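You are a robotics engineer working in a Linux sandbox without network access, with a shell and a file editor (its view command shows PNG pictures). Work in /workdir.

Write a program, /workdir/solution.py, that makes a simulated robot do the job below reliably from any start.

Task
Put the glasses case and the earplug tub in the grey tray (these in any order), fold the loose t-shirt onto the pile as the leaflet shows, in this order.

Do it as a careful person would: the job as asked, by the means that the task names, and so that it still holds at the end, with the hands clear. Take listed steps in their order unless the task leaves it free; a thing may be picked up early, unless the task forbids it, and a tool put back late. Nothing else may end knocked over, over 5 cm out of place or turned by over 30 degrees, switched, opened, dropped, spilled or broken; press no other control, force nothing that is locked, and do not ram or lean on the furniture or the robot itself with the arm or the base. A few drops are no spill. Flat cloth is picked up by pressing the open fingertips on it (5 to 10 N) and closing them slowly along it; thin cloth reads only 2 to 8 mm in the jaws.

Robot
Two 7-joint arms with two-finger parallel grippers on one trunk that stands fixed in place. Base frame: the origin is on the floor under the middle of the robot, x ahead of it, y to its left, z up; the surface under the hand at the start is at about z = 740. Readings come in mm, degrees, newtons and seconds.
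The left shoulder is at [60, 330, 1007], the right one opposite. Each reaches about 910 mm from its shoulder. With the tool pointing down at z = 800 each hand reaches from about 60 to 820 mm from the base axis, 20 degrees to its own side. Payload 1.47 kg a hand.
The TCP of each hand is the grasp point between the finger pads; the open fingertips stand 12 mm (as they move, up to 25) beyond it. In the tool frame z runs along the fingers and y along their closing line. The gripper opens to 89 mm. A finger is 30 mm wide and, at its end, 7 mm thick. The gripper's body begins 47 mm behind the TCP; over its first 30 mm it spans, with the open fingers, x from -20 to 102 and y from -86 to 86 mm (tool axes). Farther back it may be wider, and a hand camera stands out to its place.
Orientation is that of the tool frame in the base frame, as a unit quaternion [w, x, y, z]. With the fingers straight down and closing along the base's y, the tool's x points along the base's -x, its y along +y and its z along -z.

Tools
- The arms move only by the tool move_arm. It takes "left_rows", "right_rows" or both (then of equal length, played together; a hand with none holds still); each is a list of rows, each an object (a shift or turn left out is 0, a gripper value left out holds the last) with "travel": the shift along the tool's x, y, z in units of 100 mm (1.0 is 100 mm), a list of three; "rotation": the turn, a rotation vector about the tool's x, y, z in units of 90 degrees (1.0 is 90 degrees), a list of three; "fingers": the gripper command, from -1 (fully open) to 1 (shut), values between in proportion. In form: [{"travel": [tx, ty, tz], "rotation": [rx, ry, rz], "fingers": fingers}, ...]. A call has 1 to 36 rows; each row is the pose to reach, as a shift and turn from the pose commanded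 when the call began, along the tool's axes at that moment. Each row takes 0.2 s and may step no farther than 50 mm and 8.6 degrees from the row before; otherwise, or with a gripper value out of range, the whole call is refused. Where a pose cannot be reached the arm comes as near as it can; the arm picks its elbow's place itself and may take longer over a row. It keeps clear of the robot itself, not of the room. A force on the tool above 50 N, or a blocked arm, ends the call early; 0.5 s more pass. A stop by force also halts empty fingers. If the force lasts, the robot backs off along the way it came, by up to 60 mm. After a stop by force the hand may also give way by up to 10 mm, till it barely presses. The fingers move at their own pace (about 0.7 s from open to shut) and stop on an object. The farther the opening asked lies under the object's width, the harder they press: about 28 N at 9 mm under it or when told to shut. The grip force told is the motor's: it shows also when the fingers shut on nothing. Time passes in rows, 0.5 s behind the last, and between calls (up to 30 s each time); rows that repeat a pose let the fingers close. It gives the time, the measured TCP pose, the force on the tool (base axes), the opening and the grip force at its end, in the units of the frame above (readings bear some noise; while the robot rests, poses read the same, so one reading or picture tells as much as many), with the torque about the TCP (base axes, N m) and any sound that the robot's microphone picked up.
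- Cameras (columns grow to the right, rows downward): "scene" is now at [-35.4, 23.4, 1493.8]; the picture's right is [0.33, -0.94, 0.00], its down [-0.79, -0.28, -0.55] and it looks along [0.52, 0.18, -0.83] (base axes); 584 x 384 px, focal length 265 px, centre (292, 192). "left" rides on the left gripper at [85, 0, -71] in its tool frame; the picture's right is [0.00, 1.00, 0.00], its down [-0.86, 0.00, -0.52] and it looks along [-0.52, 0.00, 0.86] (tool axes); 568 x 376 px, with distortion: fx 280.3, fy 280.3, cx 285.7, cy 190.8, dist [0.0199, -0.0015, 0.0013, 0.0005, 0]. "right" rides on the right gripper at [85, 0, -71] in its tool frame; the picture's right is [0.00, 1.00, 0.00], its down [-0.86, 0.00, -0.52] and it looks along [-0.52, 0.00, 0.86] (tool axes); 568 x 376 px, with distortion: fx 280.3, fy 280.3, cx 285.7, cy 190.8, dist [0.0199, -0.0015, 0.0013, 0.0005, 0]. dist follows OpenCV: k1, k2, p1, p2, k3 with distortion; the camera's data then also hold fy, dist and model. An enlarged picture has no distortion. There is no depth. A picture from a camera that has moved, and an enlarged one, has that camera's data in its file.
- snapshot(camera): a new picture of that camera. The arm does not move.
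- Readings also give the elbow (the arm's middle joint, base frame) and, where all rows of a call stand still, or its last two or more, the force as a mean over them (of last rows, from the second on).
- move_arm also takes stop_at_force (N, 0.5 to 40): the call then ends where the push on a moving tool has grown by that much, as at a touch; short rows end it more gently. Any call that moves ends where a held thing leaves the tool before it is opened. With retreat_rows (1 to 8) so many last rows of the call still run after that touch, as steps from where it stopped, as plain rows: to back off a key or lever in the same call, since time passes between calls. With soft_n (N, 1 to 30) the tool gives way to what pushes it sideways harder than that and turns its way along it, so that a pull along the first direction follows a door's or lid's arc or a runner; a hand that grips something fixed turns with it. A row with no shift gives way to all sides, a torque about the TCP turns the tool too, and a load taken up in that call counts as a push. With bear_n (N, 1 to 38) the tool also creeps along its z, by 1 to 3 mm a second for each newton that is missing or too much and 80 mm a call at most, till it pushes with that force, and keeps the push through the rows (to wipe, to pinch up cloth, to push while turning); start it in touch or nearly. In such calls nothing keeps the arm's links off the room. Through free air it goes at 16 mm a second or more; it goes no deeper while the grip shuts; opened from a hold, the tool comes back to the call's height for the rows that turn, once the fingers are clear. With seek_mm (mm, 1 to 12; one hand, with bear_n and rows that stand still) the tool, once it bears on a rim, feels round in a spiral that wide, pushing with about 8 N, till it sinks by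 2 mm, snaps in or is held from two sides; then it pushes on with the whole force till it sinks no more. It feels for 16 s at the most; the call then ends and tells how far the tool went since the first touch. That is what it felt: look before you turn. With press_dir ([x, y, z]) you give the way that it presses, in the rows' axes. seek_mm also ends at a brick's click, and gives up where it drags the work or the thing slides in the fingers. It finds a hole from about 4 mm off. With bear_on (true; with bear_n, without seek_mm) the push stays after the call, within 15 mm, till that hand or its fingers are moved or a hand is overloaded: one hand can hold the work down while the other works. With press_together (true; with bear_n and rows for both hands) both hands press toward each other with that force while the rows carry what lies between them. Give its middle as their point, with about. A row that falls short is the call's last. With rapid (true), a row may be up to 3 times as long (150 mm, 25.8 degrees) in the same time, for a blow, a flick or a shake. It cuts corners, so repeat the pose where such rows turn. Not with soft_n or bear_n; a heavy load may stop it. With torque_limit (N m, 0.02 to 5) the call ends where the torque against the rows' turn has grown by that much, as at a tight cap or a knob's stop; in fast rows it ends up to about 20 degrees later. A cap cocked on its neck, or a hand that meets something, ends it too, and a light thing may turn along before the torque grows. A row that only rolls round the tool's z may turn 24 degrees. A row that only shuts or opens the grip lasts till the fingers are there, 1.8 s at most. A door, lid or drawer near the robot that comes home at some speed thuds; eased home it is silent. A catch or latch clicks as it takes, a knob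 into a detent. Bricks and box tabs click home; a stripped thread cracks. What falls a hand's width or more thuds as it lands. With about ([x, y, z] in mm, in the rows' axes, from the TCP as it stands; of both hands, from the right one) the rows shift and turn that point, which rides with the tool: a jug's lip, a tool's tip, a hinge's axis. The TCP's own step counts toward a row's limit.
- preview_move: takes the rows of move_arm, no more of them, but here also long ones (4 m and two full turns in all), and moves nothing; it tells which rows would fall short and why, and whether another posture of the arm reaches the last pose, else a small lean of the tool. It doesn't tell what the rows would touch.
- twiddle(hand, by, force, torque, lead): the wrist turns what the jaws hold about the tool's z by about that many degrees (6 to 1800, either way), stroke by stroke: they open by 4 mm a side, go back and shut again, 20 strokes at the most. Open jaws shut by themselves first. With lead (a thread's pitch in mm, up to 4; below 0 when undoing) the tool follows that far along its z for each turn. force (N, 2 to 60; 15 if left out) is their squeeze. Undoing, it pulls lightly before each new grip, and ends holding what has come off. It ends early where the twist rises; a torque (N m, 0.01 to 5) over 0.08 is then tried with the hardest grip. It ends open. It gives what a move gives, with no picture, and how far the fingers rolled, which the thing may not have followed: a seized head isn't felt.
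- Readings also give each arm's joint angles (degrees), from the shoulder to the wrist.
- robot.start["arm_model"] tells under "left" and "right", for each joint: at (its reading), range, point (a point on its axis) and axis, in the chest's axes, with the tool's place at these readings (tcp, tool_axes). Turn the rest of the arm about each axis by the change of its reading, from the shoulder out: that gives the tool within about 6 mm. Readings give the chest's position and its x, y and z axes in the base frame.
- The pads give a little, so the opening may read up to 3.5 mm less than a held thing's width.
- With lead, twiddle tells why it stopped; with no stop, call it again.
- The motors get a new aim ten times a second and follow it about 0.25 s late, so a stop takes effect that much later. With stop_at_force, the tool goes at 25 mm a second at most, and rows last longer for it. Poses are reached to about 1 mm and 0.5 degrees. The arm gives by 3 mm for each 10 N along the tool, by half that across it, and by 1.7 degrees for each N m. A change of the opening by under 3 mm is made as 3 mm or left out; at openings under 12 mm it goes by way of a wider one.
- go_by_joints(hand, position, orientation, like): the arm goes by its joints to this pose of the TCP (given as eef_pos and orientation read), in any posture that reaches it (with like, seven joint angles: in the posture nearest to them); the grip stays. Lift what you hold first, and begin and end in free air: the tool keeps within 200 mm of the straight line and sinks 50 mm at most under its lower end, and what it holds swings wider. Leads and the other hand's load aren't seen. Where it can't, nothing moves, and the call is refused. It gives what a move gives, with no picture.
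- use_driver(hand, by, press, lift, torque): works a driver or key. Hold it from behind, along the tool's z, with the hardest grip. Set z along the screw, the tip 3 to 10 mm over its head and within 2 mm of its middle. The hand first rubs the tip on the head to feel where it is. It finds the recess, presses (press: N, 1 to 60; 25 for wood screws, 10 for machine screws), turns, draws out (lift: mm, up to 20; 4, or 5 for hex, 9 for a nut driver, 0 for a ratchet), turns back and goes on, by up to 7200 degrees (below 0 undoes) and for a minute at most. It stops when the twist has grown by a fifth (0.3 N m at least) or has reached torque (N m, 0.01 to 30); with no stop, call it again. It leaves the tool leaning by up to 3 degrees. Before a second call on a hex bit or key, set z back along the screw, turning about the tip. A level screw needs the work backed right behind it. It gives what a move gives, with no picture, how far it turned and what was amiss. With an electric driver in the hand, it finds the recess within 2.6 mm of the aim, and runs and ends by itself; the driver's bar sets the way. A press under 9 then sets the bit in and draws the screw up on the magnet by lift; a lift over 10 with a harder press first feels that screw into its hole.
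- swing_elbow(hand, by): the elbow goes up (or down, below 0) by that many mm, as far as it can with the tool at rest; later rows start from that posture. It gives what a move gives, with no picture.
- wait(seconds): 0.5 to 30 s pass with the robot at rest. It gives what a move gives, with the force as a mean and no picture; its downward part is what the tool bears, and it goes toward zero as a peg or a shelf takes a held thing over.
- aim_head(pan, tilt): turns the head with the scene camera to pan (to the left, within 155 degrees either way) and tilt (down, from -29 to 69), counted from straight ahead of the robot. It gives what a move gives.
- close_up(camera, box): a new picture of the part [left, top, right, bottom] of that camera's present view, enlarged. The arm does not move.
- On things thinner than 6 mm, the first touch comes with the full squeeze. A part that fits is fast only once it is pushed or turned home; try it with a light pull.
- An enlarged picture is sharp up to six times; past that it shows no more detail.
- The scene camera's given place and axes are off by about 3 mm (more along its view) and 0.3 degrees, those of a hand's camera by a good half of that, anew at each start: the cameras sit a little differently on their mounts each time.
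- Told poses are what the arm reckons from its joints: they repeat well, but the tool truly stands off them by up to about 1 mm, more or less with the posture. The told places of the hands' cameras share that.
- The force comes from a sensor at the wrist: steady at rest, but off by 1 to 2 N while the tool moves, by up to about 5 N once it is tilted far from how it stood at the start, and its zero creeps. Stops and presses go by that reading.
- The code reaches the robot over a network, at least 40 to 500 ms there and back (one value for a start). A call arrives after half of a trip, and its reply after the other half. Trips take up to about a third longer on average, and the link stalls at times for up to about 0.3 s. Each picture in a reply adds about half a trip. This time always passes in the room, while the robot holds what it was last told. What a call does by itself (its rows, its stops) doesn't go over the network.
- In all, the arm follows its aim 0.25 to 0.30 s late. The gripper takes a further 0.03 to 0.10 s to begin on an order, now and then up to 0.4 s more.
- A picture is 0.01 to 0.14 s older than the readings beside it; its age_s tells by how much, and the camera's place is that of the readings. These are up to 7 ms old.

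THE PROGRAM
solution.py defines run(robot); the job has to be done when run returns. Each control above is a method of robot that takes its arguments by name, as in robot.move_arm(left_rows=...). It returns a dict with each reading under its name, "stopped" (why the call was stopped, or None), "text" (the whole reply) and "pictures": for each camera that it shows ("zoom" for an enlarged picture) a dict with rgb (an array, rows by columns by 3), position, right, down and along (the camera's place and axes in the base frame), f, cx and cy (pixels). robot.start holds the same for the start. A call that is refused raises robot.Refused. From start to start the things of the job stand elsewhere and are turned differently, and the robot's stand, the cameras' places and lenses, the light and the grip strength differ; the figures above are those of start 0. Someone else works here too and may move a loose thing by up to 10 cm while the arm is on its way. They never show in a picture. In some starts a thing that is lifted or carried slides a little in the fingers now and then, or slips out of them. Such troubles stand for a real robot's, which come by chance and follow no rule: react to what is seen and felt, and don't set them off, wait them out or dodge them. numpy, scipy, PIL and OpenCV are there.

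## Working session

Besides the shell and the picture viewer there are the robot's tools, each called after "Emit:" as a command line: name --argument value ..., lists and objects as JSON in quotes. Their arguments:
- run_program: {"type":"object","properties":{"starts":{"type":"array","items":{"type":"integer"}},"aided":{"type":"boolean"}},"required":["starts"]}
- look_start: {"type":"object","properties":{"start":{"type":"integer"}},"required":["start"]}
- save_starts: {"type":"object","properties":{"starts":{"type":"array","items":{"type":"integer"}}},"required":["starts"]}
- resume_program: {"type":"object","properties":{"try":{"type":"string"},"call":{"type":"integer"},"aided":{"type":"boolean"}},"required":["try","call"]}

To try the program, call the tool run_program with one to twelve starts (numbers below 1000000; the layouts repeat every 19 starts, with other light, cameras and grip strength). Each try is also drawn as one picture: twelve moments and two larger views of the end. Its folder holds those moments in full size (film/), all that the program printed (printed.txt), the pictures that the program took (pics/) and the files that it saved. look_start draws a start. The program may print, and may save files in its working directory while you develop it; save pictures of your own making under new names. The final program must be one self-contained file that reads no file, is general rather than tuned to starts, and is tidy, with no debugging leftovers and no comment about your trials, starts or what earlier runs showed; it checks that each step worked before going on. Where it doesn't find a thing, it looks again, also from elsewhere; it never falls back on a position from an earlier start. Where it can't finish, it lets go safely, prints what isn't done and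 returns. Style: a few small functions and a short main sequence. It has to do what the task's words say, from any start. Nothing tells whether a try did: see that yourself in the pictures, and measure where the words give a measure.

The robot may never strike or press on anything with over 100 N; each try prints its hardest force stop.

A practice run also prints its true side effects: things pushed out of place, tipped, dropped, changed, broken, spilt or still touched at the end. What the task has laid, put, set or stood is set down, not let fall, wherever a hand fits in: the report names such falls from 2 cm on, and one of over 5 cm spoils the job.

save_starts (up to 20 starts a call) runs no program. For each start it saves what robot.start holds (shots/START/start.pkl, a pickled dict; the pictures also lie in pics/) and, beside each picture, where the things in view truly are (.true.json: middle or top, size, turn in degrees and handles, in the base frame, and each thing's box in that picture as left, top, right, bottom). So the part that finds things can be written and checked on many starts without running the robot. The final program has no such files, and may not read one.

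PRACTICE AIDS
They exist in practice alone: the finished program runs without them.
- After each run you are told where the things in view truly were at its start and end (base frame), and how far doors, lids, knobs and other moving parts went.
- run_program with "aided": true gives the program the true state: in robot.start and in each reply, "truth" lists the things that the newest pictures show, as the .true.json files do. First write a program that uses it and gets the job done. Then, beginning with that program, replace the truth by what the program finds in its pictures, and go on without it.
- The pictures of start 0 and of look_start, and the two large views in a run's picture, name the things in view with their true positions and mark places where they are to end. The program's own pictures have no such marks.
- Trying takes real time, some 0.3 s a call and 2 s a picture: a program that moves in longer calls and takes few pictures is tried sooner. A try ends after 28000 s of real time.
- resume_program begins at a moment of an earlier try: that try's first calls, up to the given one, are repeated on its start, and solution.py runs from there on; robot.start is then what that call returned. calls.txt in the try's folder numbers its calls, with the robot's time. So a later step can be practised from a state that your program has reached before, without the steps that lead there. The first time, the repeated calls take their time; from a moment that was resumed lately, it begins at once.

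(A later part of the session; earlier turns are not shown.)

```bash
cd /workdir; cat dev/src/b_vision.py; cat dev/src/c_motion.py; ls runs | tail -14
```

```text
# ---------------------------------------------------------------- seeing

CELL = 2.0
GRID = np.stack(np.meshgrid(np.arange(60, 1160, CELL), np.arange(-700, 1200, CELL), indexing="ij"), -1)
PILE_GRID = np.stack(np.meshgrid(np.arange(-240, 240, CELL), np.arange(-200, 200, CELL), indexing="ij"), -1)


def project(picture, points):
    """Pixel positions of points in the base frame."""
    rays = points - picture["position"]
    depth = np.maximum(rays @ picture["along"], 1.0)
    x = np.clip(rays @ picture["right"] / depth, -2, 2)
    y = np.clip(rays @ picture["down"] / depth, -2, 2)
    k1, k2, p1, p2, k3 = picture.get("dist", np.zeros(5))
    r2 = x * x + y * y
    radial = 1 + r2 * (k1 + r2 * (k2 + r2 * k3))
    x, y = x * radial + 2 * p1 * x * y + p2 * (r2 + 2 * x * x), y * radial + p1 * (r2 + 2 * y * y) + 2 * p2 * x * y
    return np.stack([picture["cx"] + picture["f"] * x, picture["cy"] + picture.get("fy", picture["f"]) * y], -1)


def from_above(picture, z):
    """The picture's colours on the table grid, as if all lay at height z; black where it doesn't see."""
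    pixels = project(picture, np.dstack([GRID, np.full(GRID.shape[:2], z)])).astype(np.float32) - 0.5
    smooth = cv2.GaussianBlur(picture["rgb"].astype(np.float32), (0, 0), 0.7)
    return np.moveaxis(cv2.remap(smooth, pixels, None, cv2.INTER_LINEAR), -1, 0)


def sample(values, points):
    """The values of a map on the table grid at these points."""
    return map_coordinates(values, ((points - GRID[0, 0]) / CELL).T, order=1, mode="nearest", output=float)


def is_orange(r, g, b):
    return (r > 40) & (g < 0.72 * r) & (b < 0.56 * r)


def is_blue(r, g, b):
    return (b > 35) & (r < 0.62 * b) & (g < 0.9 * b)


def is_green(r, g, b):
    return (g > 35) & (r < 0.78 * g) & (b < 0.82 * g)


def is_dark_grey(r, g, b):
    bright, dim = np.maximum.reduce([r, g, b]), np.minimum.reduce([r, g, b])
    grey = (bright > 0) & (dim > 0.65 * bright)
    return grey & (g < 0.74 * np.median(g[grey])) if grey.any() else grey


def within(frame, along, across):
    """Mask of a rectangle in a frame, given by its two ranges."""
    a, b = np.moveaxis(frame.local(GRID), -1, 0)
    return (a > along[0]) & (a < along[1]) & (b > across[0]) & (b < across[1])


def near(point, radius):
    return np.linalg.norm(GRID - point, axis=-1) < radius


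def disc(size):
    return cv2.getStructuringElement(cv2.MORPH_ELLIPSE, (int(size / CELL) | 1,) * 2)


def morph(mask, operation, size):
    return cv2.morphologyEx(mask.astype(np.uint8), operation, disc(size)) > 0


def largest(mask):
    """The largest patch of a mask, with its holes filled."""
    count, labels, stats, _ = cv2.connectedComponentsWithStats(mask.astype(np.uint8))
    if count < 2:
        return mask
    return binary_fill_holes(labels == 1 + np.argmax(stats[1:, cv2.CC_STAT_AREA]))


def area(mask):
    return mask.sum() * CELL ** 2


def footprint(picture, colour, low, high):
    """Where an upright thing of that colour stands that reaches from height low to height high."""
    return colour(*from_above(picture, low)) & colour(*from_above(picture, high))


def bounding_box(mask):
    """Frame in the middle of a mask's smallest rectangle, along its long side; and its length and width."""
    middle, (length, width), angle = cv2.minAreaRect(GRID[mask].astype(np.float32))
    if length < width:
        length, width, angle = width, length, angle + 90
    return Frame(np.array(middle), angle), length + CELL, width + CELL


def corner(mask, direction):
    """The mask's outermost corner in a direction, as a frame that points into the mask."""
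    points = GRID[mask]
    if len(points) < 100:
        raise Setback("no cloth where a corner should be")
    height = points @ unit(direction)
    outermost = points[height > height.max() - 1.5]
    tip = outermost[len(outermost) // 2]
    return Frame(tip, bearing(points[np.linalg.norm(points - tip, axis=1) < 50].mean(0) - tip))


def far_corner(mask):
    """The corner on the mask's far side that stands out most from its middle."""
    rays = GRID[mask] - GRID[mask].mean(0)
    rays = rays[rays[:, 0] > 0.5 * rays[:, 0].max()]
    return corner(mask, bearing(rays[np.argmax(np.linalg.norm(rays, axis=1))]))


def trace(*corners, spacing=12):
    """Evenly spaced points along a chain of corners."""
    return np.vstack([np.linspace(p, q, int(np.linalg.norm(np.subtract(q, p)) / spacing) + 1, endpoint=False)
                      for p, q in zip(corners, corners[1:])])


def fit_outline(mask, outline, guesses):
    """The frame in which an outline lies best on the mask's edge, and the share of it within 12 mm of that."""
    inside = mask.astype(np.uint8)
    depth = cv2.distanceTransform(inside, cv2.DIST_L2, 5) - cv2.distanceTransform(1 - inside, cv2.DIST_L2, 5)
    depth = CELL * (depth - 0.5 * np.sign(depth))

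    def gaps(p):
        return sample(depth, Frame(p[:2], p[2]).at(outline))

    def refine(guess):
        p = np.array([*guess.origin, guess.angle])
        for scale in (30, 5):
            result = least_squares(gaps, p, loss="cauchy", f_scale=scale, x_scale=[1, 1, 0.2], max_nfev=40)
            p = result.x
        return result

    best = min(map(refine, guesses), key=lambda result: result.cost)
    return Frame(best.x[:2], best.x[2]), np.mean(np.abs(best.fun) < 12)


def find_pile(picture):
    """Frame in the middle of the pile, pointing to its collar."""
    solid = morph(footprint(picture, is_orange, TABLE_Z + 10, PILE_Z - 3), cv2.MORPH_OPEN, 6)
    solid = binary_fill_holes(morph(solid, cv2.MORPH_CLOSE, 14)).astype(np.float32)
    cover = [cv2.blur(solid, (int((PILE_WIDTH + rim) / CELL), int((PILE_LENGTH + rim) / CELL))) for rim in (-20, 40)]
    middle = GRID[np.unravel_index(np.argmax(cover[0] - 0.7 * cover[1]), solid.shape)]
    x, y = PILE_LENGTH / 2 - 5, PILE_WIDTH / 2 - 4
    outline = trace((x - 45, y), (-x, y), (-x, -y), (x - 45, -y))
    pile, match = fit_outline(solid > 0, outline, [Frame(middle, angle) for angle in (-12, 0, 12)])
    return pile if match > 0.6 else None


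def find_tray(picture, pile):
    """Frame in the middle of the tray, along it and pointing left."""
    def outlined(r, g, b):
        dark = is_dark_grey(r, g, b) | is_green(r, g, b) | is_blue(r, g, b)
        return binary_fill_holes(morph(dark & (GRID[..., 0] > pile.origin[0] - PILE_LENGTH / 2), cv2.MORPH_CLOSE, 8))

    solid = morph(footprint(picture, outlined, TABLE_Z + 2, TRAY_RIM_Z), cv2.MORPH_OPEN, 50)
    count, labels = cv2.connectedComponents(solid.astype(np.uint8))
    for label in range(1, count):
        tray, length, width = bounding_box(labels == label)
        if abs(length - TRAY_LENGTH) < 25 and abs(width - TRAY_WIDTH) < 22:
            return Frame(tray.origin, nearest_turn(tray.angle, 90, 180))
    return None


def fit_tray(picture, tray):
    """The frame near a first estimate in which the picture steps from dark to light all round the tray's rim."""
    light = np.log(from_above(picture, TRAY_RIM_Z).sum(0) + 10)
    half = np.array([TRAY_LENGTH, TRAY_WIDTH]) / 2 - 2
    rim = trace((1, 1), (-1, 1), (-1, -1), (1, -1), (1, 1), spacing=0.12)

    def contrast(frame):
        outside, inside = (sample(light, frame.at(rim * (half + gap))) for gap in (3, -3))
        return np.clip(outside - inside, 0, 0.4).sum()

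    for step in (4, 1):
        shifts = step * np.arange(-5, 6)
        tray = max((Frame(tray.origin + (x, y), tray.angle + turn) for x in shifts for y in shifts
                    for turn in step * np.arange(-1, 1.1, 0.5)), key=contrast)
    return tray


Thing = namedtuple("Thing", "name colour low high length width place")
TUB = Thing("earplug tub", is_green, 26, 34, 50, 50, 84)
CASE = Thing("glasses case", is_blue, 10, 33, 148, 53, -36)


def find_thing(picture, thing, pile):
    """Frame in the middle of a thing, and the height it stands at; its colour shows from low to high above that."""
    for floor in (PILE_Z, TRAY_FLOOR_Z):
        solid = footprint(picture, thing.colour, floor + thing.low, floor + thing.high)
        solid = largest(morph(solid, cv2.MORPH_CLOSE, 14))
        if area(solid) > 0.35 * thing.length * thing.width:
            place = bounding_box(solid)[0]
            if floor != PILE_Z or np.all(np.abs(pile.local(place.origin)) < [PILE_LENGTH / 2, PILE_WIDTH / 2]):
                return place, floor
    return None, None


def cloth_mask(picture, pile, around=None):
    """The loose shirt on the table, or its part within a hand's breadth of a point."""
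    free = (GRID[..., 0] > pile.origin[0] - 215) & ~within(pile, (-215, 235), (-200, PILE_WIDTH / 2 + 8))
    mask = morph(is_orange(*from_above(picture, TABLE_Z + 4)) & free, cv2.MORPH_CLOSE, 8)
    return largest(morph(mask if around is None else mask & near(around, 110), cv2.MORPH_OPEN, 6))


UPPER_EDGE = trace(NECK * (1, -1), (22, -30), (22, 30), NECK, SHOULDER, (3 * SHOULDER + SLEEVE) / 4)
FAR_SIDE = trace((7 * ARMPIT + HEM) / 8, HEM)


def hem_miss(mask, shirt):
    """How far the far corner of the hem lies from where it belongs."""
    return np.linalg.norm(corner(mask, shirt.angle + 35).origin - shirt.at(HEM))


def find_shirt(mask, least_match):
    """Frame at the collar, pointing to the hem, of a shirt whose collar and far side lie flat; else None."""
    guesses = [Frame(corner(mask, angle + 35).origin - Frame(0, angle).at(HEM), angle) for angle in range(-150, -80, 15)]
    shirt, match = fit_outline(mask, np.vstack([UPPER_EDGE, FAR_SIDE]), guesses)
    if match < least_match or hem_miss(mask, shirt) > 70:
        return None
    by_collar, collar_match = fit_outline(mask, UPPER_EDGE, [shirt])
    if np.linalg.norm(by_collar.origin - shirt.origin) < 30:
        return shirt
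    return by_collar if collar_match > 0.95 and hem_miss(mask, by_collar) < 110 else None


def find_rumpled_shirt(mask, guess):
    """The same frame from collar and shoulder alone, if the far corner of the hem can still be taken; else None."""
    shirt, match = fit_outline(mask, UPPER_EDGE, [guess])
    return shirt if match > 0.8 and hem_miss(mask, shirt) < 110 else None


def shade(light):
    """How bright each point is beside the cloth around it; the lettering is darker."""
    return light / np.maximum(cv2.morphologyEx(light, cv2.MORPH_CLOSE, np.ones((13, 13))), 1)


def is_face_up(picture, mask, shirt):
    """Whether the print on the chest shows: it is darker than the cloth and, unlike a shadow, greyer."""
    red, _, blue = from_above(picture, TABLE_Z + 4)
    chest, hue = within(shirt, (135, 225), (-70, 95)) & morph(mask, cv2.MORPH_ERODE, 16), red / (blue + 1)
    return area(chest & (shade(red) < 0.82) & (hue < 0.87 * np.median(hue[mask]))) > 100


def end_point(mask, strip, side):
    """The point on the end of a strip that lies a finger's breadth in from its left (1) or right (-1) side."""
    if area(mask) < 3000:
        raise Setback("no cloth where the end of the shirt should be")
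    along, across = strip.local(GRID[mask]).T * [[1], [side]]
    lane = across[along > along.max() - 80].max() - 25
    return strip.at((along[np.abs(across - lane) < 12].max(initial=0), side * lane))


def edge_point(mask, shirt, out):
    """The point on a shirt's upper edge that lies so far out from its middle line, in the shirt's frame."""
    along, across = shirt.local(GRID[mask]).T
    lane = np.abs(across - out) < 4
    if not lane.any():
        raise Setback("no cloth where the shoulder should be")
    return np.array([along[lane].min(), out])


def relief(pictures, pile):
    """Heights above the pile and colours on its grid: at each point the height at which the pictures agree best."""
    def weave(picture):
        light = np.log(picture["rgb"].sum(2, dtype=np.float32) + 30)
        fine = cv2.GaussianBlur(light, (0, 0), 0.6) - cv2.GaussianBlur(light, (0, 0), 4)
        fine /= np.sqrt(cv2.GaussianBlur(fine * fine, (0, 0), 4) + 1e-5)
        return np.dstack([fine, picture["rgb"].astype(np.float32)])

    images, levels, costs, colours = list(map(weave, pictures)), np.arange(-42, 80, 2.0), [], []
    for level in levels:
        points = np.dstack([pile.at(PILE_GRID), np.full(PILE_GRID.shape[:2], PILE_Z + level)])
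        views = np.array([cv2.remap(image, project(picture, points).astype(np.float32) - 0.5, None, cv2.INTER_CUBIC)
                          for picture, image in zip(pictures, images)])
        costs.append(cv2.GaussianBlur(views[..., 0].var(0), (0, 0), 2.5))
        colours.append(np.median(views[..., 1:], 0))
    best = cv2.medianBlur(np.argmin(costs, 0).astype(np.uint8), 7)
    return levels[best], np.moveaxis(np.take_along_axis(np.array(colours), best[None, ..., None], 0)[0], -1, 0)


def on_the_pile(heights, colours):
    """Mask on the pile's grid of the cloth that lies on top of the pile."""
    return largest(morph(is_orange(*colours) & (heights > 7), cv2.MORPH_OPEN, 12))


def bumps(heights, colours, limit):
    """Up to four places where the shirt on the pile stands up from its usual height by more than the limit."""
    top = morph(on_the_pile(heights, colours), cv2.MORPH_ERODE, 12)
    if not top.any():
        return []
    solid = cv2.GaussianBlur(cv2.morphologyEx(heights, cv2.MORPH_OPEN, disc(18)), (0, 0), 2)
    excess, found = (solid - min(np.median(heights[top]), FOLDED_HEIGHT)) * top, []
    while excess.max() > limit and len(found) < 4:
        found.append(PILE_GRID[np.unravel_index(np.argmax(excess), top.shape)])
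        excess[np.linalg.norm(PILE_GRID - found[-1], axis=-1) < 55] = 0
    return found


def collar_end(heights, colours):
    """The middle of the far end of the shirt on the pile, in the pile's frame."""
    along, across = PILE_GRID[on_the_pile(heights, colours)].T
    shoulders = across[along > along.max() - 70]
    return np.array([along.max() + 3, (shoulders.min() + shoulders.max()) / 2])


def chest_print(heights, colours):
    """The middle of the print on the shirt on the pile, or None if none shows."""
    ink = (shade(colours[0]) < 0.8) & morph(on_the_pile(heights, colours), cv2.MORPH_ERODE, 40) & (PILE_GRID[..., 0] < 50)
    return np.median(PILE_GRID[ink], 0) if area(ink) > 1200 else None


def has_come_apart(heights, colours):
    """Whether the front is not on top, or the hem has dropped back to the near end and makes a hump there."""
    if chest_print(heights, colours) is None:
        return True
    along, across = np.moveaxis(PILE_GRID, -1, 0)
    top = morph(on_the_pile(heights, colours), cv2.MORPH_ERODE, 24)
    quarters = [[top & (side * across > 20) & (np.abs(along - middle) < 55) for middle in (-110, 70)] for side in (1, -1)]
    return not all(near_end.any() and far_end.any() and heights[near_end].mean() - heights[far_end].mean() < 20
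                   for near_end, far_end in quarters)


def has_collar_fallen_back(heights, colours):
    """Whether deep folds show around the collar."""
    around = np.all(np.abs(PILE_GRID - chest_print(heights, colours) - (115, 0)) < (35, 110), axis=-1)
    return area(around & morph(on_the_pile(heights, colours), cv2.MORPH_ERODE, 16) & (shade(colours[0]) < 0.78)) > 420


def straightness(mask):
    """The slant of the edge where a mask's rows begin, and how far the mask sticks out from that straight line."""
    rows = np.flatnonzero(mask.any(1))
    edge, inner = np.argmax(mask[rows], axis=1), slice(len(rows) // 8, -len(rows) // 8)
    line = np.polyfit(rows[inner], edge[inner], 1)
    return abs(bearing((1, line[0]))), CELL * np.max(np.polyval(line, rows) - edge)


def flaws(heights, colours):
    """What is amiss with the shirt on the pile, by the leaflet's measures."""
    top, size = on_the_pile(heights, colours), np.array([PILE_LENGTH, PILE_WIDTH])
    edges = np.array([PILE_GRID[top].min(0) - 3, PILE_GRID[top].max(0) + 3])
    slant, overhang = np.max([straightness(view) for view in (top, top[:, ::-1], top.T)], axis=0)
    tests = {"its edges are not on the pile's": np.abs(edges - [-size / 2, size / 2]).max() > 25,
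             "it is not the pile's size": np.abs(edges[1] - edges[0] - size).max() > 25,
             "it is not square": slant > 9,
             "something sticks out": overhang > 15,
             "something stands up": len(bumps(heights, colours, 19)) > 0,
             "its collar is off the middle": abs(chest_print(heights, colours)[1] - edges[:, 1].mean()) > 27,
             "its collar is creased": has_collar_fallen_back(heights, colours)}
    return [flaw for flaw, found in tests.items() if found]


# ---------------------------------------------------------------- moving

SHOULDERS = {LEFT: np.array([60.0, 330, 1007]), RIGHT: np.array([60.0, -330, 1007])}
TIP = 24.0  # how far the shut fingertips stand beyond the TCP
WRIST_NEAREST, WRIST_FARTHEST, TIP_FARTHEST = 170.0, 622.0, 875.0
UP = np.array([0, 0, 1.0, 0, 0, 0])


def aim(point, z, heading, lean=(0, 0)):
    """A hand's pose: the fingertips' place, the side that its camera is on, and how the fingers lean from upright."""
    return np.array([*point, z, heading, *lean], float)


HOME = {LEFT: aim((450, 400), 1030, 10), RIGHT: aim((450, -250), 1030, 10)}
PARKED = {LEFT: aim((280, 700), 1056, 40), RIGHT: aim((290, -450), 1100, -10)}


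def leaned(lean):
    lean = np.atleast_2d(lean)
    return Rotation.from_rotvec(np.c_[lean[:, 1], -lean[:, 0], np.zeros(len(lean))], degrees=True)


def outward(hand, point):
    return bearing(point[:2] - SHOULDERS[hand][:2])


def in_reach(hand, target, direction=None, margin=0):
    """The aim with the least added lean, outward or in the given direction, at which the wrist can be there."""
    out = unit(outward(hand, target))
    extras = np.arange(-40, 110, 0.25)
    leans = target[4:] + extras[:, None] * (out if direction is None else unit(direction))
    wrists = target[:3] + leaned(leans).apply([*(-76 * out), 271]) - SHOULDERS[hand]
    distance = np.linalg.norm(wrists, axis=1)
    excess = np.max([WRIST_NEAREST - distance, 90 - wrists[:, :2] @ out, distance - WRIST_FARTHEST], axis=0)
    excess = np.maximum(excess + margin, 0)
    return np.r_[target[:4], leans[np.argmin(10 * excess + np.abs(extras))]]


def drawn_in(hand, target):
    """The aim, no farther ahead than the hand can stretch."""
    _, y, z = target[:3] - SHOULDERS[hand]
    return np.r_[min(target[0], SHOULDERS[hand][0] + np.sqrt(max(TIP_FARTHEST ** 2 - y * y - z * z, 0))), target[1:]]


def tool_poses(hand, aims):
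    """TCP places and orientations for a list of aims."""
    aims = np.array([in_reach(hand, target) for target in aims])
    turns = leaned(aims[:, 4:]) * Rotation.from_euler("xz", np.c_[np.full(len(aims), 180), aims[:, 3]], degrees=True)
    return aims[:, :3] - turns.apply([0, 0, TIP]), turns


def in_rows(starts, ends, step):
    """Aims for the rows of a straight move of one or both hands, each row as long as is allowed."""
    shares = np.linspace(0, 1, 25)
    effort = np.full(len(shares) - 1, 1e-6)
    for hand in ends:
        places, turns = tool_poses(hand, starts[hand] + np.outer(shares, ends[hand] - starts[hand]))
        effort = np.maximum.reduce([effort, np.linalg.norm(np.diff(places, axis=0), axis=1) / step,
                                    np.degrees((turns[:-1].inv() * turns[1:]).magnitude()) / 7.5])
    total = np.r_[0, np.cumsum(effort)]
    rows = np.interp(np.linspace(0, total[-1], int(total[-1]) + 2)[1:], total, shares)
    return [{hand: starts[hand] + share * (ends[hand] - starts[hand]) for hand in ends} for share in rows]


def within_row_limits(steps):
    """Each hand's shifts and turns, with rows put in wherever a step would be too long for one row."""
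    paths = {hand: np.r_[np.zeros((1, 6)), rows] for hand, rows in steps.items()}
    sizes = [np.linalg.norm(np.diff(path, axis=0).reshape(-1, 2, 3), axis=2) / (49.5, 8.5) for path in paths.values()]
    counts = np.max(sizes, axis=(0, 2)).astype(int) + 1
    return {hand: np.vstack([np.linspace(p, q, count + 1)[1:] for p, q, count in zip(path, path[1:], counts)])
            for hand, path in paths.items()}


class Arms:
    """Both arms, with the aims and finger openings that they were last given."""

    def __init__(self, robot):
        self.robot, self.reading, self.aims = robot, robot.start, {}
        self.openings = {hand: self.width(hand) for hand in HANDS}
        self.troubles = (Setback, robot.Refused)

    def clock(self):
        return self.reading["t"] - self.robot.start["t"]

    def width(self, hand):
        return self.reading[hand + "_gripper_width"]

    def has_cloth(self, hand):
        return self.openings[hand] == 0 and self.width(hand) > 0.6

    def pose(self, hand):
        turn = Rotation.from_quat(np.roll(self.reading[hand + "_orientation"], -1))
        return np.array(self.reading[hand + "_eef_pos"], float), turn

    def tip(self, hand):
        place, turn = self.pose(hand)
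        return place + turn.apply([0, 0, TIP])

    def set_posture(self, hand, target):
        """Goes to an aim by the joints, with the elbow up."""
        (place,), turns = tool_poses(hand, [target])
        side = 1 if hand == RIGHT else -1
        swing, far = outward(hand, place), np.linalg.norm((place - SHOULDERS[hand])[:2])
        like = [side * swing, -85 + far / 5, 0, 205 - far / 4, 0, 80, side * (swing - target[3])]
        self.reading = self.robot.go_by_joints(hand=hand, position=place.tolist(), like=[float(a) for a in like],
                                               orientation=np.roll(turns.as_quat()[0], 1).tolist())
        self.aims[hand] = target

    def send(self, steps, **options):
        """One call; steps holds for each hand its rows as (shift, turn, opening)."""
        rows = {hand + "_rows": [{"travel": (shift / 100).tolist(), "rotation": (turn / 90).tolist(),
                                  "fingers": float(np.clip(1 - opening / 44.5, -1, 1))}
                                 for shift, turn, opening in steps[hand]] for hand in steps}
        self.reading = self.robot.move_arm(**rows, **options)

    def play(self, rows, **options):
        """Plays rows of aims from where the hands are; returns how many of them were done."""
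        steps, places = {}, {}
        for hand in rows[0]:
            place, turn = self.pose(hand)
            places[hand], turns = tool_poses(hand, [row[hand] for row in rows])
            steps[hand] = np.c_[turn.inv().apply(places[hand] - place), (turn.inv() * turns).as_rotvec(degrees=True)]
        self.send({hand: [(row[:3], row[3:], self.openings[hand]) for row in path[:36]]
                   for hand, path in within_row_limits(steps).items()}, **options)
        miss = np.max([np.linalg.norm(places[hand] - self.pose(hand)[0], axis=1) for hand in places], axis=0)
        done = len(rows) if miss[-1] < 8 else int(np.argmin(miss))
        self.aims.update(rows[max(done - 1, 0)])
        return done

    def move(self, *goals, step=45):
        """Moves through goals, each with an aim for one hand or both."""
        rows, starts = [], dict(self.aims)
        for goal in goals:
            rows += in_rows(starts, goal, step)
            starts.update(goal)
        stalls = 0
        while rows:
            done = self.play(rows[:35])
            rows, stalls = rows[done:], stalls + (done < min(3, len(rows)))
            if any(self.openings[hand] == 0 and not self.has_cloth(hand) for hand in HANDS):
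                raise Setback("a hand holds no cloth")
            if stalls > 2 or "force" in (self.reading["stopped"] or ""):
                raise Setback(f"an arm stopped short: {self.reading['stopped'] or 'out of reach'}")

    def feel_down(self, hand, z, force):
        """Lowers a hand to height z or until it touches; tells whether it touched."""
        target = self.aims[hand] + (z - self.aims[hand][2]) * UP
        self.play(in_rows(self.aims, {hand: target}, 8), stop_at_force=force)
        self.aims[hand] = np.r_[self.tip(hand), target[3:]]
        return self.reading["stopped"] is not None

    def fingers(self, hands, opening, rows=1, shift=(0, 0), **options):
        """Opens or shuts the fingers evenly over so many rows, on the spot or with a level shift."""
        shares = np.linspace(0, 1, rows + 1)[1:]
        self.send({hand: [(self.pose(hand)[1].inv().apply(share * np.r_[shift, 0]), np.zeros(3),
                           share * opening + (1 - share) * self.openings[hand]) for share in shares]
                   for hand in hands}, **options)
        self.openings.update(dict.fromkeys(hands, opening))
        self.aims.update({hand: self.aims[hand] + np.r_[shift, 0, 0, 0, 0] for hand in hands})

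    def rise(self, hands, z):
        self.move({hand: self.aims[hand] + max(z - self.aims[hand][2], 0) * UP for hand in hands})

    def straighten_up(self):
        """Brings both arms home with their elbows up, a posture that they lose in long work near the shoulders."""
        for hand in (RIGHT, LEFT):
            try:
                self.set_posture(hand, HOME[hand])
            except self.robot.Refused:
                self.reading = self.robot.swing_elbow(hand=hand, by=300)
                self.aims.setdefault(hand, aim(self.tip(hand)[:2], self.tip(hand)[2], 0))

    def go_home(self):
        self.rise(HANDS, TABLE_Z + 140)
        self.move(HOME)
        if any(abs(self.reading[hand + "_joint angles"][2]) > 20 for hand in HANDS):
            self.straighten_up()

    def look(self, camera):
        return self.robot.snapshot(camera=camera)["pictures"][camera]

    def zoom(self, scene, frame, along, across):
        """An enlarged scene picture of a rectangle in a frame."""
        corners = frame.at([(a, b) for a in along for b in across])
        pixels = project(scene, np.c_[corners, np.full(4, TABLE_Z + 20)]).clip(0, scene["rgb"].shape[1::-1])
        box = [int(p) for p in (*pixels.min(0), *pixels.max(0))]
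        return self.robot.close_up(camera="scene", box=box)["pictures"]["zoom"]
042_start5
042_start6
043_start0
043_start10
043_start13
043_start16
043_start17
043_start2
043_start3
043_start4
043_start5
043_start7
043_start8
043_start9
```

```bash
cd /workdir/runs; for s in 0 7; do echo "=== $s"; cat 043_start$s/printed.txt; done; f=$(ls 043_start0/log.txt 043_start0/*/log.txt 2>/dev/null | head -1); echo $f; sed -n '/> lay_on_pile/,$p' $f | cut -c1-260 | head -50
```

```text
=== 0
Setback with the t-shirt: it came apart on the pile.
Giving up: the t-shirt does not lie neatly on the pile. Not done: t-shirt onto the pile.
rt 2505 calls 218
=== 7
Setback with the t-shirt: the shirt, 683 by 394, is not a straight strip.
Giving up: the t-shirt does not lie neatly on the pile. Not done: t-shirt onto the pile.
rt 2587 calls 227
043_start0/log.txt
> lay_on_pile @182 F([ 449. -113.],-0.4) F([437. 306.],-90.7) 224.00
   183 move_arm n1 t=376.0 rt=1773 |l [558. 297. 914.] F[-0. -1.  0.] w40.0 J[ -4.   9.   8. 115.  -1.  56.   7.] |r [316. 288. 912.] F[0. 0. 0.] w40.0 J[ 54.  46.  24.  62. -18.  75.  74.]   
   184 move_arm n13 t=380.2 rt=1779 |l [ 449.  400. 1054.] F[ 0. -0.  0.] w40.0 J[-11. -16.   0. 120.   0.  76.  -0.] |r [ 450. -250. 1055.] F[-0.  0.  0.] w40.0 J[ 10. -16.   1. 119.   0.  77.   1.]   
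  packet 184 Frame(origin=array([437., 306.]), angle=np.float64(-90.68428187735299)) 224.0
   185 move_arm n6 t=383.0 rt=1782 |l [ 368.  158. 1123.] F[-0. -0. -0.] w40.0 J[  1. -39.  23. 127.   8.  74.  20.]   
   186 snapshot left
   187 move_arm n1 t=385.0 rt=1785 |l [ 368.  157. 1123.] F[-1. -0. -0.] w40.0 J[  1. -40.  23. 128.   8.  74.  20.] |r [ 451. -252. 1054.] F[ 0.  0. -0.] w40.0 J[ 10. -16.   1. 119.   1.  77.   1.]   
   188 move_arm n6 t=387.8 rt=1790 |l [ 450.  397. 1053.] F[-0. -0.  0.] w40.0 J[-10. -16.   0. 119.   0.  77.   0.] |r [ 449. -250. 1053.] F[0. 0. 0.] w40.0 J[ 10. -16.   1. 119.   0.  77.   1.]   
   189 move_arm n15 t=392.3 rt=1821 |l [549. 240. 780.] F[ 0. -1.  1.] w87.7 J[ -1.  22.   9. 124.  16.  34.  -7.] |r [322. 241. 781.] F[0. 0. 0.] w88.3 J[ 54.  55.  22.  66. -22.  74.  78.]   
   190 move_arm n8 t=395.4 rt=1871 |l [550. 238. 770.] F[0. 1. 5.] w89.0 J[ -1.  23.   8. 124.  16.  33.  -7.] |r [323. 240. 764.] F[0. 2. 6.] w79.4 J[ 54.  56.  21.  68. -23.  70.  78.]   
   191 move_arm n10 t=398.2 rt=1936 |l [551. 196. 778.] F[0. 2. 9.] w15.4 J[  3.  23.   9. 122.  15.  33.  -1.] |r [324. 198. 772.] F[ 1.  3. 11.] w12.5 J[ 49.  47.  22.  83. -22.  65.  78.]   
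   192 move_arm n9 t=400.7 rt=2006 |l [545. 119. 949.] F[-0. -0. -1.] w13.4 J[ 17.  12.   7. 105.  -1.  63.  23.] |r [322. 119. 946.] F[ 0.  0. -1.] w9.9 J[ 33.  13.  29. 106.  -6.  63.  65.]   
   193 move_arm n1 t=401.7 rt=2027 |l [547. 120. 953.] F[-0. -0. -0.] w13.4 J[ 17.  12.   7. 104.  -1.  64.  24.] |r [323. 123. 954.] F[ 0.  0. -1.] w9.9 J[ 33.  12.  29. 106.  -7.  64.  65.]   
   194 move_arm n7 t=404.0 rt=2088 |l [ 547.   24. 1136.] F[-0. -0. -0.] w13.4 J[26. 25. 10. 56. -5. 98. 34.] |r [ 318.   28. 1136.] F[ 0.  1. -0.] w9.9 J[27. -6. 25. 96.  3. 90. 52.]   
   195 move_arm n16 t=408.1 rt=2224 |l [ 221.    4. 1120.] F[-0. -1. -0.] w13.1 J[ 27. -25.  27. 113.  11.  90. 142.] |r [ 218. -225. 1120.] F[-0.  1. -0.] w9.6 J[ 40. -54.  -2. 132.  -3. 102. -51.]   
   196 move_arm n27 t=414.4 rt=2385 |l [534.   2. 829.] F[-4. -0.  8.] w14.1 J[ 20.  30.  17. 101. -10.  51. 131.] |r [ 532. -226.  826.] F[-2.  0.  2.] w9.9 J[ 34.  16. -23. 124.   9.  42. -84.]   
   197 move_arm n3 t=415.7 rt=2420 |l [556.   4. 826.] F[-1. -0.  2.] w40.3 J[ 20.  34.  16.  96. -11.  52. 130.] |r [ 553. -227.  825.] F[-0.  0. -0.] w39.7 J[ 35.  19. -25. 119.  12.  44. -87.]   
   198 move_arm n13 t=419.2 rt=2468 |l [662.   0. 875.] F[-0. -1.  0.] w40.0 J[ 22.  52.  13.  57. -11.  73. 123.] |r [ 660. -229.  874.] F[0. 0. 0.] w39.0 J[ 27.  33. -22.  89.  14.  60. -88.]   
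   199 move_arm n1 t=421.1 rt=2473 |l [661.   1. 911.] F[-0. -0.  1.] w40.0 J[ 22.  48.  13.  57. -10.  74. 123.] |r [ 661. -230.  912.] F[-0.  0. -0.] w39.7 J[ 26.  32. -22.  85.  12.  66. -88.]   
> smooth_down @199 F([ 449. -113.],-0.4)
  stereo pile 199 448.8417163304038 -112.50795551570397
   200 move_arm n1 t=422.9 rt=2475 |l [662.   2. 917.] F[-0. -0.  0.] w40.0 J[ 22.  48.  13.  56. -10.  75. 122.] |r [ 662. -228.  916.] F[-0.  0. -0.] w39.7 J[ 28.  32. -24.  85.  14.  66. -88.]   
   201 move_arm n11 t=426.6 rt=2478 |l [ 452.  400. 1053.] F[-0. -0.  0.] w40.0 J[-14. -16.   4. 119.   1.  76.  -1.] |r [ 451. -251. 1055.] F[ 0.  0. -0.] w39.7 J[ 42. -18. -26. 118.  -8.  78.   8.]   
   202 go_by_joints n0 t=428.1 rt=2479 |r [ 450. -250. 1054.] F[ 0.  0. -0.] w39.7 J[ 11. -16.   0. 119.   0.  77.   2.]   
   203 go_by_joints n0 t=430.0 rt=2481 |l [ 450.  400. 1054.] F[ 0. -0.  0.] w40.0 J[-10. -16.  -0. 120.  -0.  77.  -0.]   
   204 move_arm n11 t=432.9 rt=2485 |r [ 494. -175. 1188.] F[ 0.  0. -1.] w89.0 J[ 19.  -4.  -8.  87.  16.  93. -77.]   
   205 snapshot right
   206 move_arm n2 t=434.4 rt=2487 |r [ 494. -129. 1188.] F[-0.  0. -1.] w89.0 J[ 21.  -2.  -5.  85.  16.  91. -72.]   
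   207 snapshot right
   208 move_arm n3 t=436.3 rt=2489 |r [ 403. -130. 1188.] F[-0. -0. -1.] w89.0 J[ 22. -18.  -2. 102.  16.  90. -68.]   
   209 snapshot right
   210 move_arm n2 t=437.9 rt=2491 |r [ 404. -174. 1188.] F[ 0.  1. -1.] w89.0 J[ 21. -20.  -5. 103.  14.  92. -73.]   
   211 snapshot right
   212 snapshot scene
      truth {'top_z': 855.0, 'own_corners': [[546.0, -34.0, 842.0], [588.0, -170.0, 802.0], [498.0, -75.0, 790.0], [546.0, -69.0, 833.0]], 'neck': [489.0, -169.0, 802.0]}
  flaws ? 'NoneType' object is not subscriptable
> put_down @212 F([ 449. -113.],-0.4)
   213 move_arm n1 t=441.2 rt=2496 |l [ 450.  400. 1054.] F[-0. -0.  1.] w40.0 J[-10. -16.  -0. 120.  -0.  77.  -0.] |r [ 404. -174. 1188.] F[ 0.  0. -1.] w40.3 J[ 21. -20.  -5. 103.  14.  92. -73.]   
   214 move_arm n1 t=442.1 rt=2497 |l [ 450.  400. 1054.] F[-0. -0.  1.] w40.0 J[-10. -16.  -0. 120.  -0.  77.  -0.] |r [ 403. -174. 1188.] F[-0.  0. -1.] w40.3 J[ 21. -20.  -5. 103.  14.  92. -73.]   
   215 move_arm n14 t=445.7 rt=2501 |l [ 278.  699. 1081.] F[ 0. -0.  0.] w40.0 J[-29. -11. -27. 108.  -5.  82. -15.] |r [ 290. -450. 1122.] F[-0.  0. -0.] w40.3 J[-14. -41.  -8. 126.  -5.  95. -11.]   
   216 move_arm n1 t=446.6 rt=2502 |l [ 280.  701. 1079.] F[ 0. -0.  0.] w40.0 J[-29. -10. -27. 108.  -5.  81. -15.] |r [ 290. -450. 1124.] F[-0.  1. -0.] w40.3 J[-14. -41.  -8. 126.  -5.  95. -10.]   
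   217 move_arm n8 t=449.8 rt=2505 |l [ 449.  399. 1054.] F[-0. -0.  0.] w40.0 J[ -9. -16.  -1. 119.  -0.  77.  -0.] |r [ 450. -250. 1055.] F[0. 0. 0.] w40.3 J[ -1. -16.  11. 119.   3.  77.  -1.]   
   218 snapshot scene
      truth {'top_z': 855.0, 'own_corners': [[546.0, -34.0, 842.0], [588.0, -170.0, 802.0], [498.0, -75.0, 790.0], [546.0, -69.0, 833.0]], 'neck': [489.0, -169.0, 802.0]}
      truth {'top_z': 855.0, 'own_corners': [[546.0, -34.0, 842.0], [588.0, -170.0, 802.0], [498.0, -75.0, 790.0], [546.0, -69.0, 833.0]], 'neck': [489.0, -169.0, 802.0]}
```

```bash
cd /workdir/runs; ls 043_start0 043_start0/pics | head -80; cd ..; python3 dev/packets3.py 043; cp /tmp/a.png /tmp/p.png; sed -n '/> fold_far_side/,/> put_down/p' runs/043_start7/log.txt | cut -c1-250
```

```text
043_start0:
calls.txt
film
film.png
log.txt
pics
printed.txt
solution.py
steps.pkl

043_start0/pics:
000_left.json
000_left.png
000_right.json
000_right.png
000_scene.json
000_scene.png
009_scene.json
009_scene.png
013_right.json
013_right.png
019_scene.json
019_scene.png
020_zoom.json
020_zoom.png
024_right.json
024_right.png
025_right.json
025_right.png
031_scene.json
031_scene.png
036_right.json
036_right.png
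038_right.json
038_right.png
054_scene.json
054_scene.png
055_zoom.json
055_zoom.png
059_right.json
059_right.png
060_right.json
060_right.png
066_scene.json
066_scene.png
067_zoom.json
067_zoom.png
071_right.json
071_right.png
072_right.json
072_right.png
078_scene.json
078_scene.png
083_right.json
083_right.png
085_right.json
085_right.png
100_scene.json
100_scene.png
101_zoom.json
101_zoom.png
104_right.json
104_right.png
105_right.json
105_right.png
111_scene.json
111_scene.png
114_right.json
114_right.png
120_scene.json
120_scene.png
121_zoom.json
121_zoom.png
124_left.json
124_left.png
133_scene.json
133_scene.png
135_right.json
135_right.png
155_scene.json
> fold_far_side @202 F([ 403. -210.],0.1) F([431. 726.],-83.5)
   203 move_arm n10 t=422.8 rt=2369 |l [710. 611. 892.] F[-0. -0.  0.] w39.6 J[-22.  48.   3.  61. -13.  64.  58.] |r [703.  20. 877.] F[ 0.  0. -1.] w39.6 J[ 18.  42.  12.  81.   8.  34. -34.]   
   204 snapshot left
   205 snapshot right
   206 move_arm n5 t=425.4 rt=2378 |l [718. 626. 772.] F[-0.  0.  0.] w35.6 J[-23.  60.   2.  59. -12.  55.  57.] |r [730. 104. 772.] F[0. 0. 2.] w36.0 J[ 27.  66.   8.  59.   6.  28. -24.]   
   207 move_arm n7 t=427.6 rt=2400 |l [719. 627. 768.] F[-2. -2.  8.] w36.0 J[-23.  61.   2.  58. -12.  55.  57.] |r [734. 106. 772.] F[-1. -2.  7.] w36.4 J[ 28.  67.   8.  57.   5.  28. -24.]   
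   208 move_arm n3 t=434.8 rt=2474 |l [720. 628. 769.] F[-0. -1.  8.] w4.0 J[-23.  61.   2.  58. -12.  54.  58.] |r [735. 106. 772.] F[ 1. -1.  6.] w1.6 J[ 27.  67.   8.  57.   5.  28. -24.]   
   209 move_arm n21 t=440.6 rt=2529 |l [469. 620. 775.] F[-0. -0.  1.] w3.6 J[-54.  20.  18. 134.  26.  13.  33.] |r [474.  78. 773.] F[ 0. -0. -1.] w0.8 J[ 48.  31.  -1. 113. -32.  26. -22.]   
   210 move_arm n1 t=442.0 rt=2543 |l [469. 619. 775.] F[-0. -0.  0.] w39.6 J[-54.  20.  18. 134.  27.  13.  33.] |r [474.  78. 774.] F[ 1. -0.  1.] w40.0 J[ 48.  31.  -1. 113. -32.  26. -22.]   
   211 move_arm n3 t=443.4 rt=2554 |l [453. 620. 813.] F[-1. -1. -0.] w39.6 J[-57.  12.  19. 137.  29.  18.  31.] |r [457.  76. 813.] F[ 0. -0. -1.] w40.0 J[ 48.  24.   0. 117. -31.  30. -22.]   
   212 move_arm n3 t=445.5 rt=2557 |l [454. 620. 912.] F[-1. -0. -0.] w39.6 J[-56.  -1.  16. 133.  24.  35.  39.] |r [458.  78. 913.] F[ 0. -0. -1.] w40.0 J[ 46.  14.   4. 113. -25.  42. -30.]   
> fold_hem @212 F([ 403. -210.],0.1)
> measure_strip @212 F([ 403. -210.],0.1)
   213 move_arm n1 t=447.5 rt=2559 |l [453. 620. 912.] F[-0. -0.  0.] w39.6 J[-56.  -1.  16. 133.  23.  35.  39.] |r [457.  76. 912.] F[ 1. -0. -1.] w40.0 J[ 46.  14.   4. 114. -25.  42. -30.]   
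   214 move_arm n12 t=450.9 rt=2563 |l [ 450.  399. 1054.] F[-0.  0.  0.] w39.6 J[-39. -18.  25. 119.   7.  78.  -7.] |r [ 449. -251. 1053.] F[ 0. -0. -1.] w40.0 J[ 27. -16. -13. 119.  -4.  77.   5.]   
   215 go_by_joints n0 t=452.1 rt=2564 |r [ 450. -250. 1055.] F[ 0. -0. -1.] w40.0 J[ 11. -16.   0. 119.   0.  77.   2.]   
   216 go_by_joints n0 t=453.6 rt=2566 |l [ 451.  400. 1054.] F[-0.  0.  0.] w39.6 J[-10. -16.   0. 119.   0.  77.  -0.]   
   217 move_arm n8 t=456.2 rt=2569 |l [ 279.  701. 1079.] F[-0.  0.  0.] w39.6 J[-29. -10. -27. 108.  -5.  81. -16.] |r [ 290. -450. 1124.] F[ 0. -0. -0.] w40.0 J[ -3. -43. -14. 125. -10.  96.  -5.]   
   218 aim_head 
   219 snapshot scene
      truth {'top_z': 774.0, 'own_corners': [[716.0, 101.0, 742.0], [423.0, 48.0, 747.0], [526.0, 556.0, 745.0], [543.0, 639.0, 757.0]], 'neck': [447.0, 716.0, 742.0]}
   220 close_up scene
      truth {'top_z': 774.0, 'own_corners': [[716.0, 101.0, 742.0], [423.0, 48.0, 747.0], [526.0, 556.0, 745.0], [543.0, 639.0, 757.0]], 'neck': [447.0, 716.0, 742.0]}
   221 move_arm n8 t=461.2 rt=2575 |l [ 450.  400. 1054.] F[-0. -0.  0.] w39.6 J[-10. -16.  -1. 119.   0.  77.   0.] |r [ 450. -251. 1053.] F[ 0. -0. -1.] w40.0 J[ 10. -16.   1. 119.   0.  77.   1.]   
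> put_down @221 F([ 403. -210.],0.1)
```

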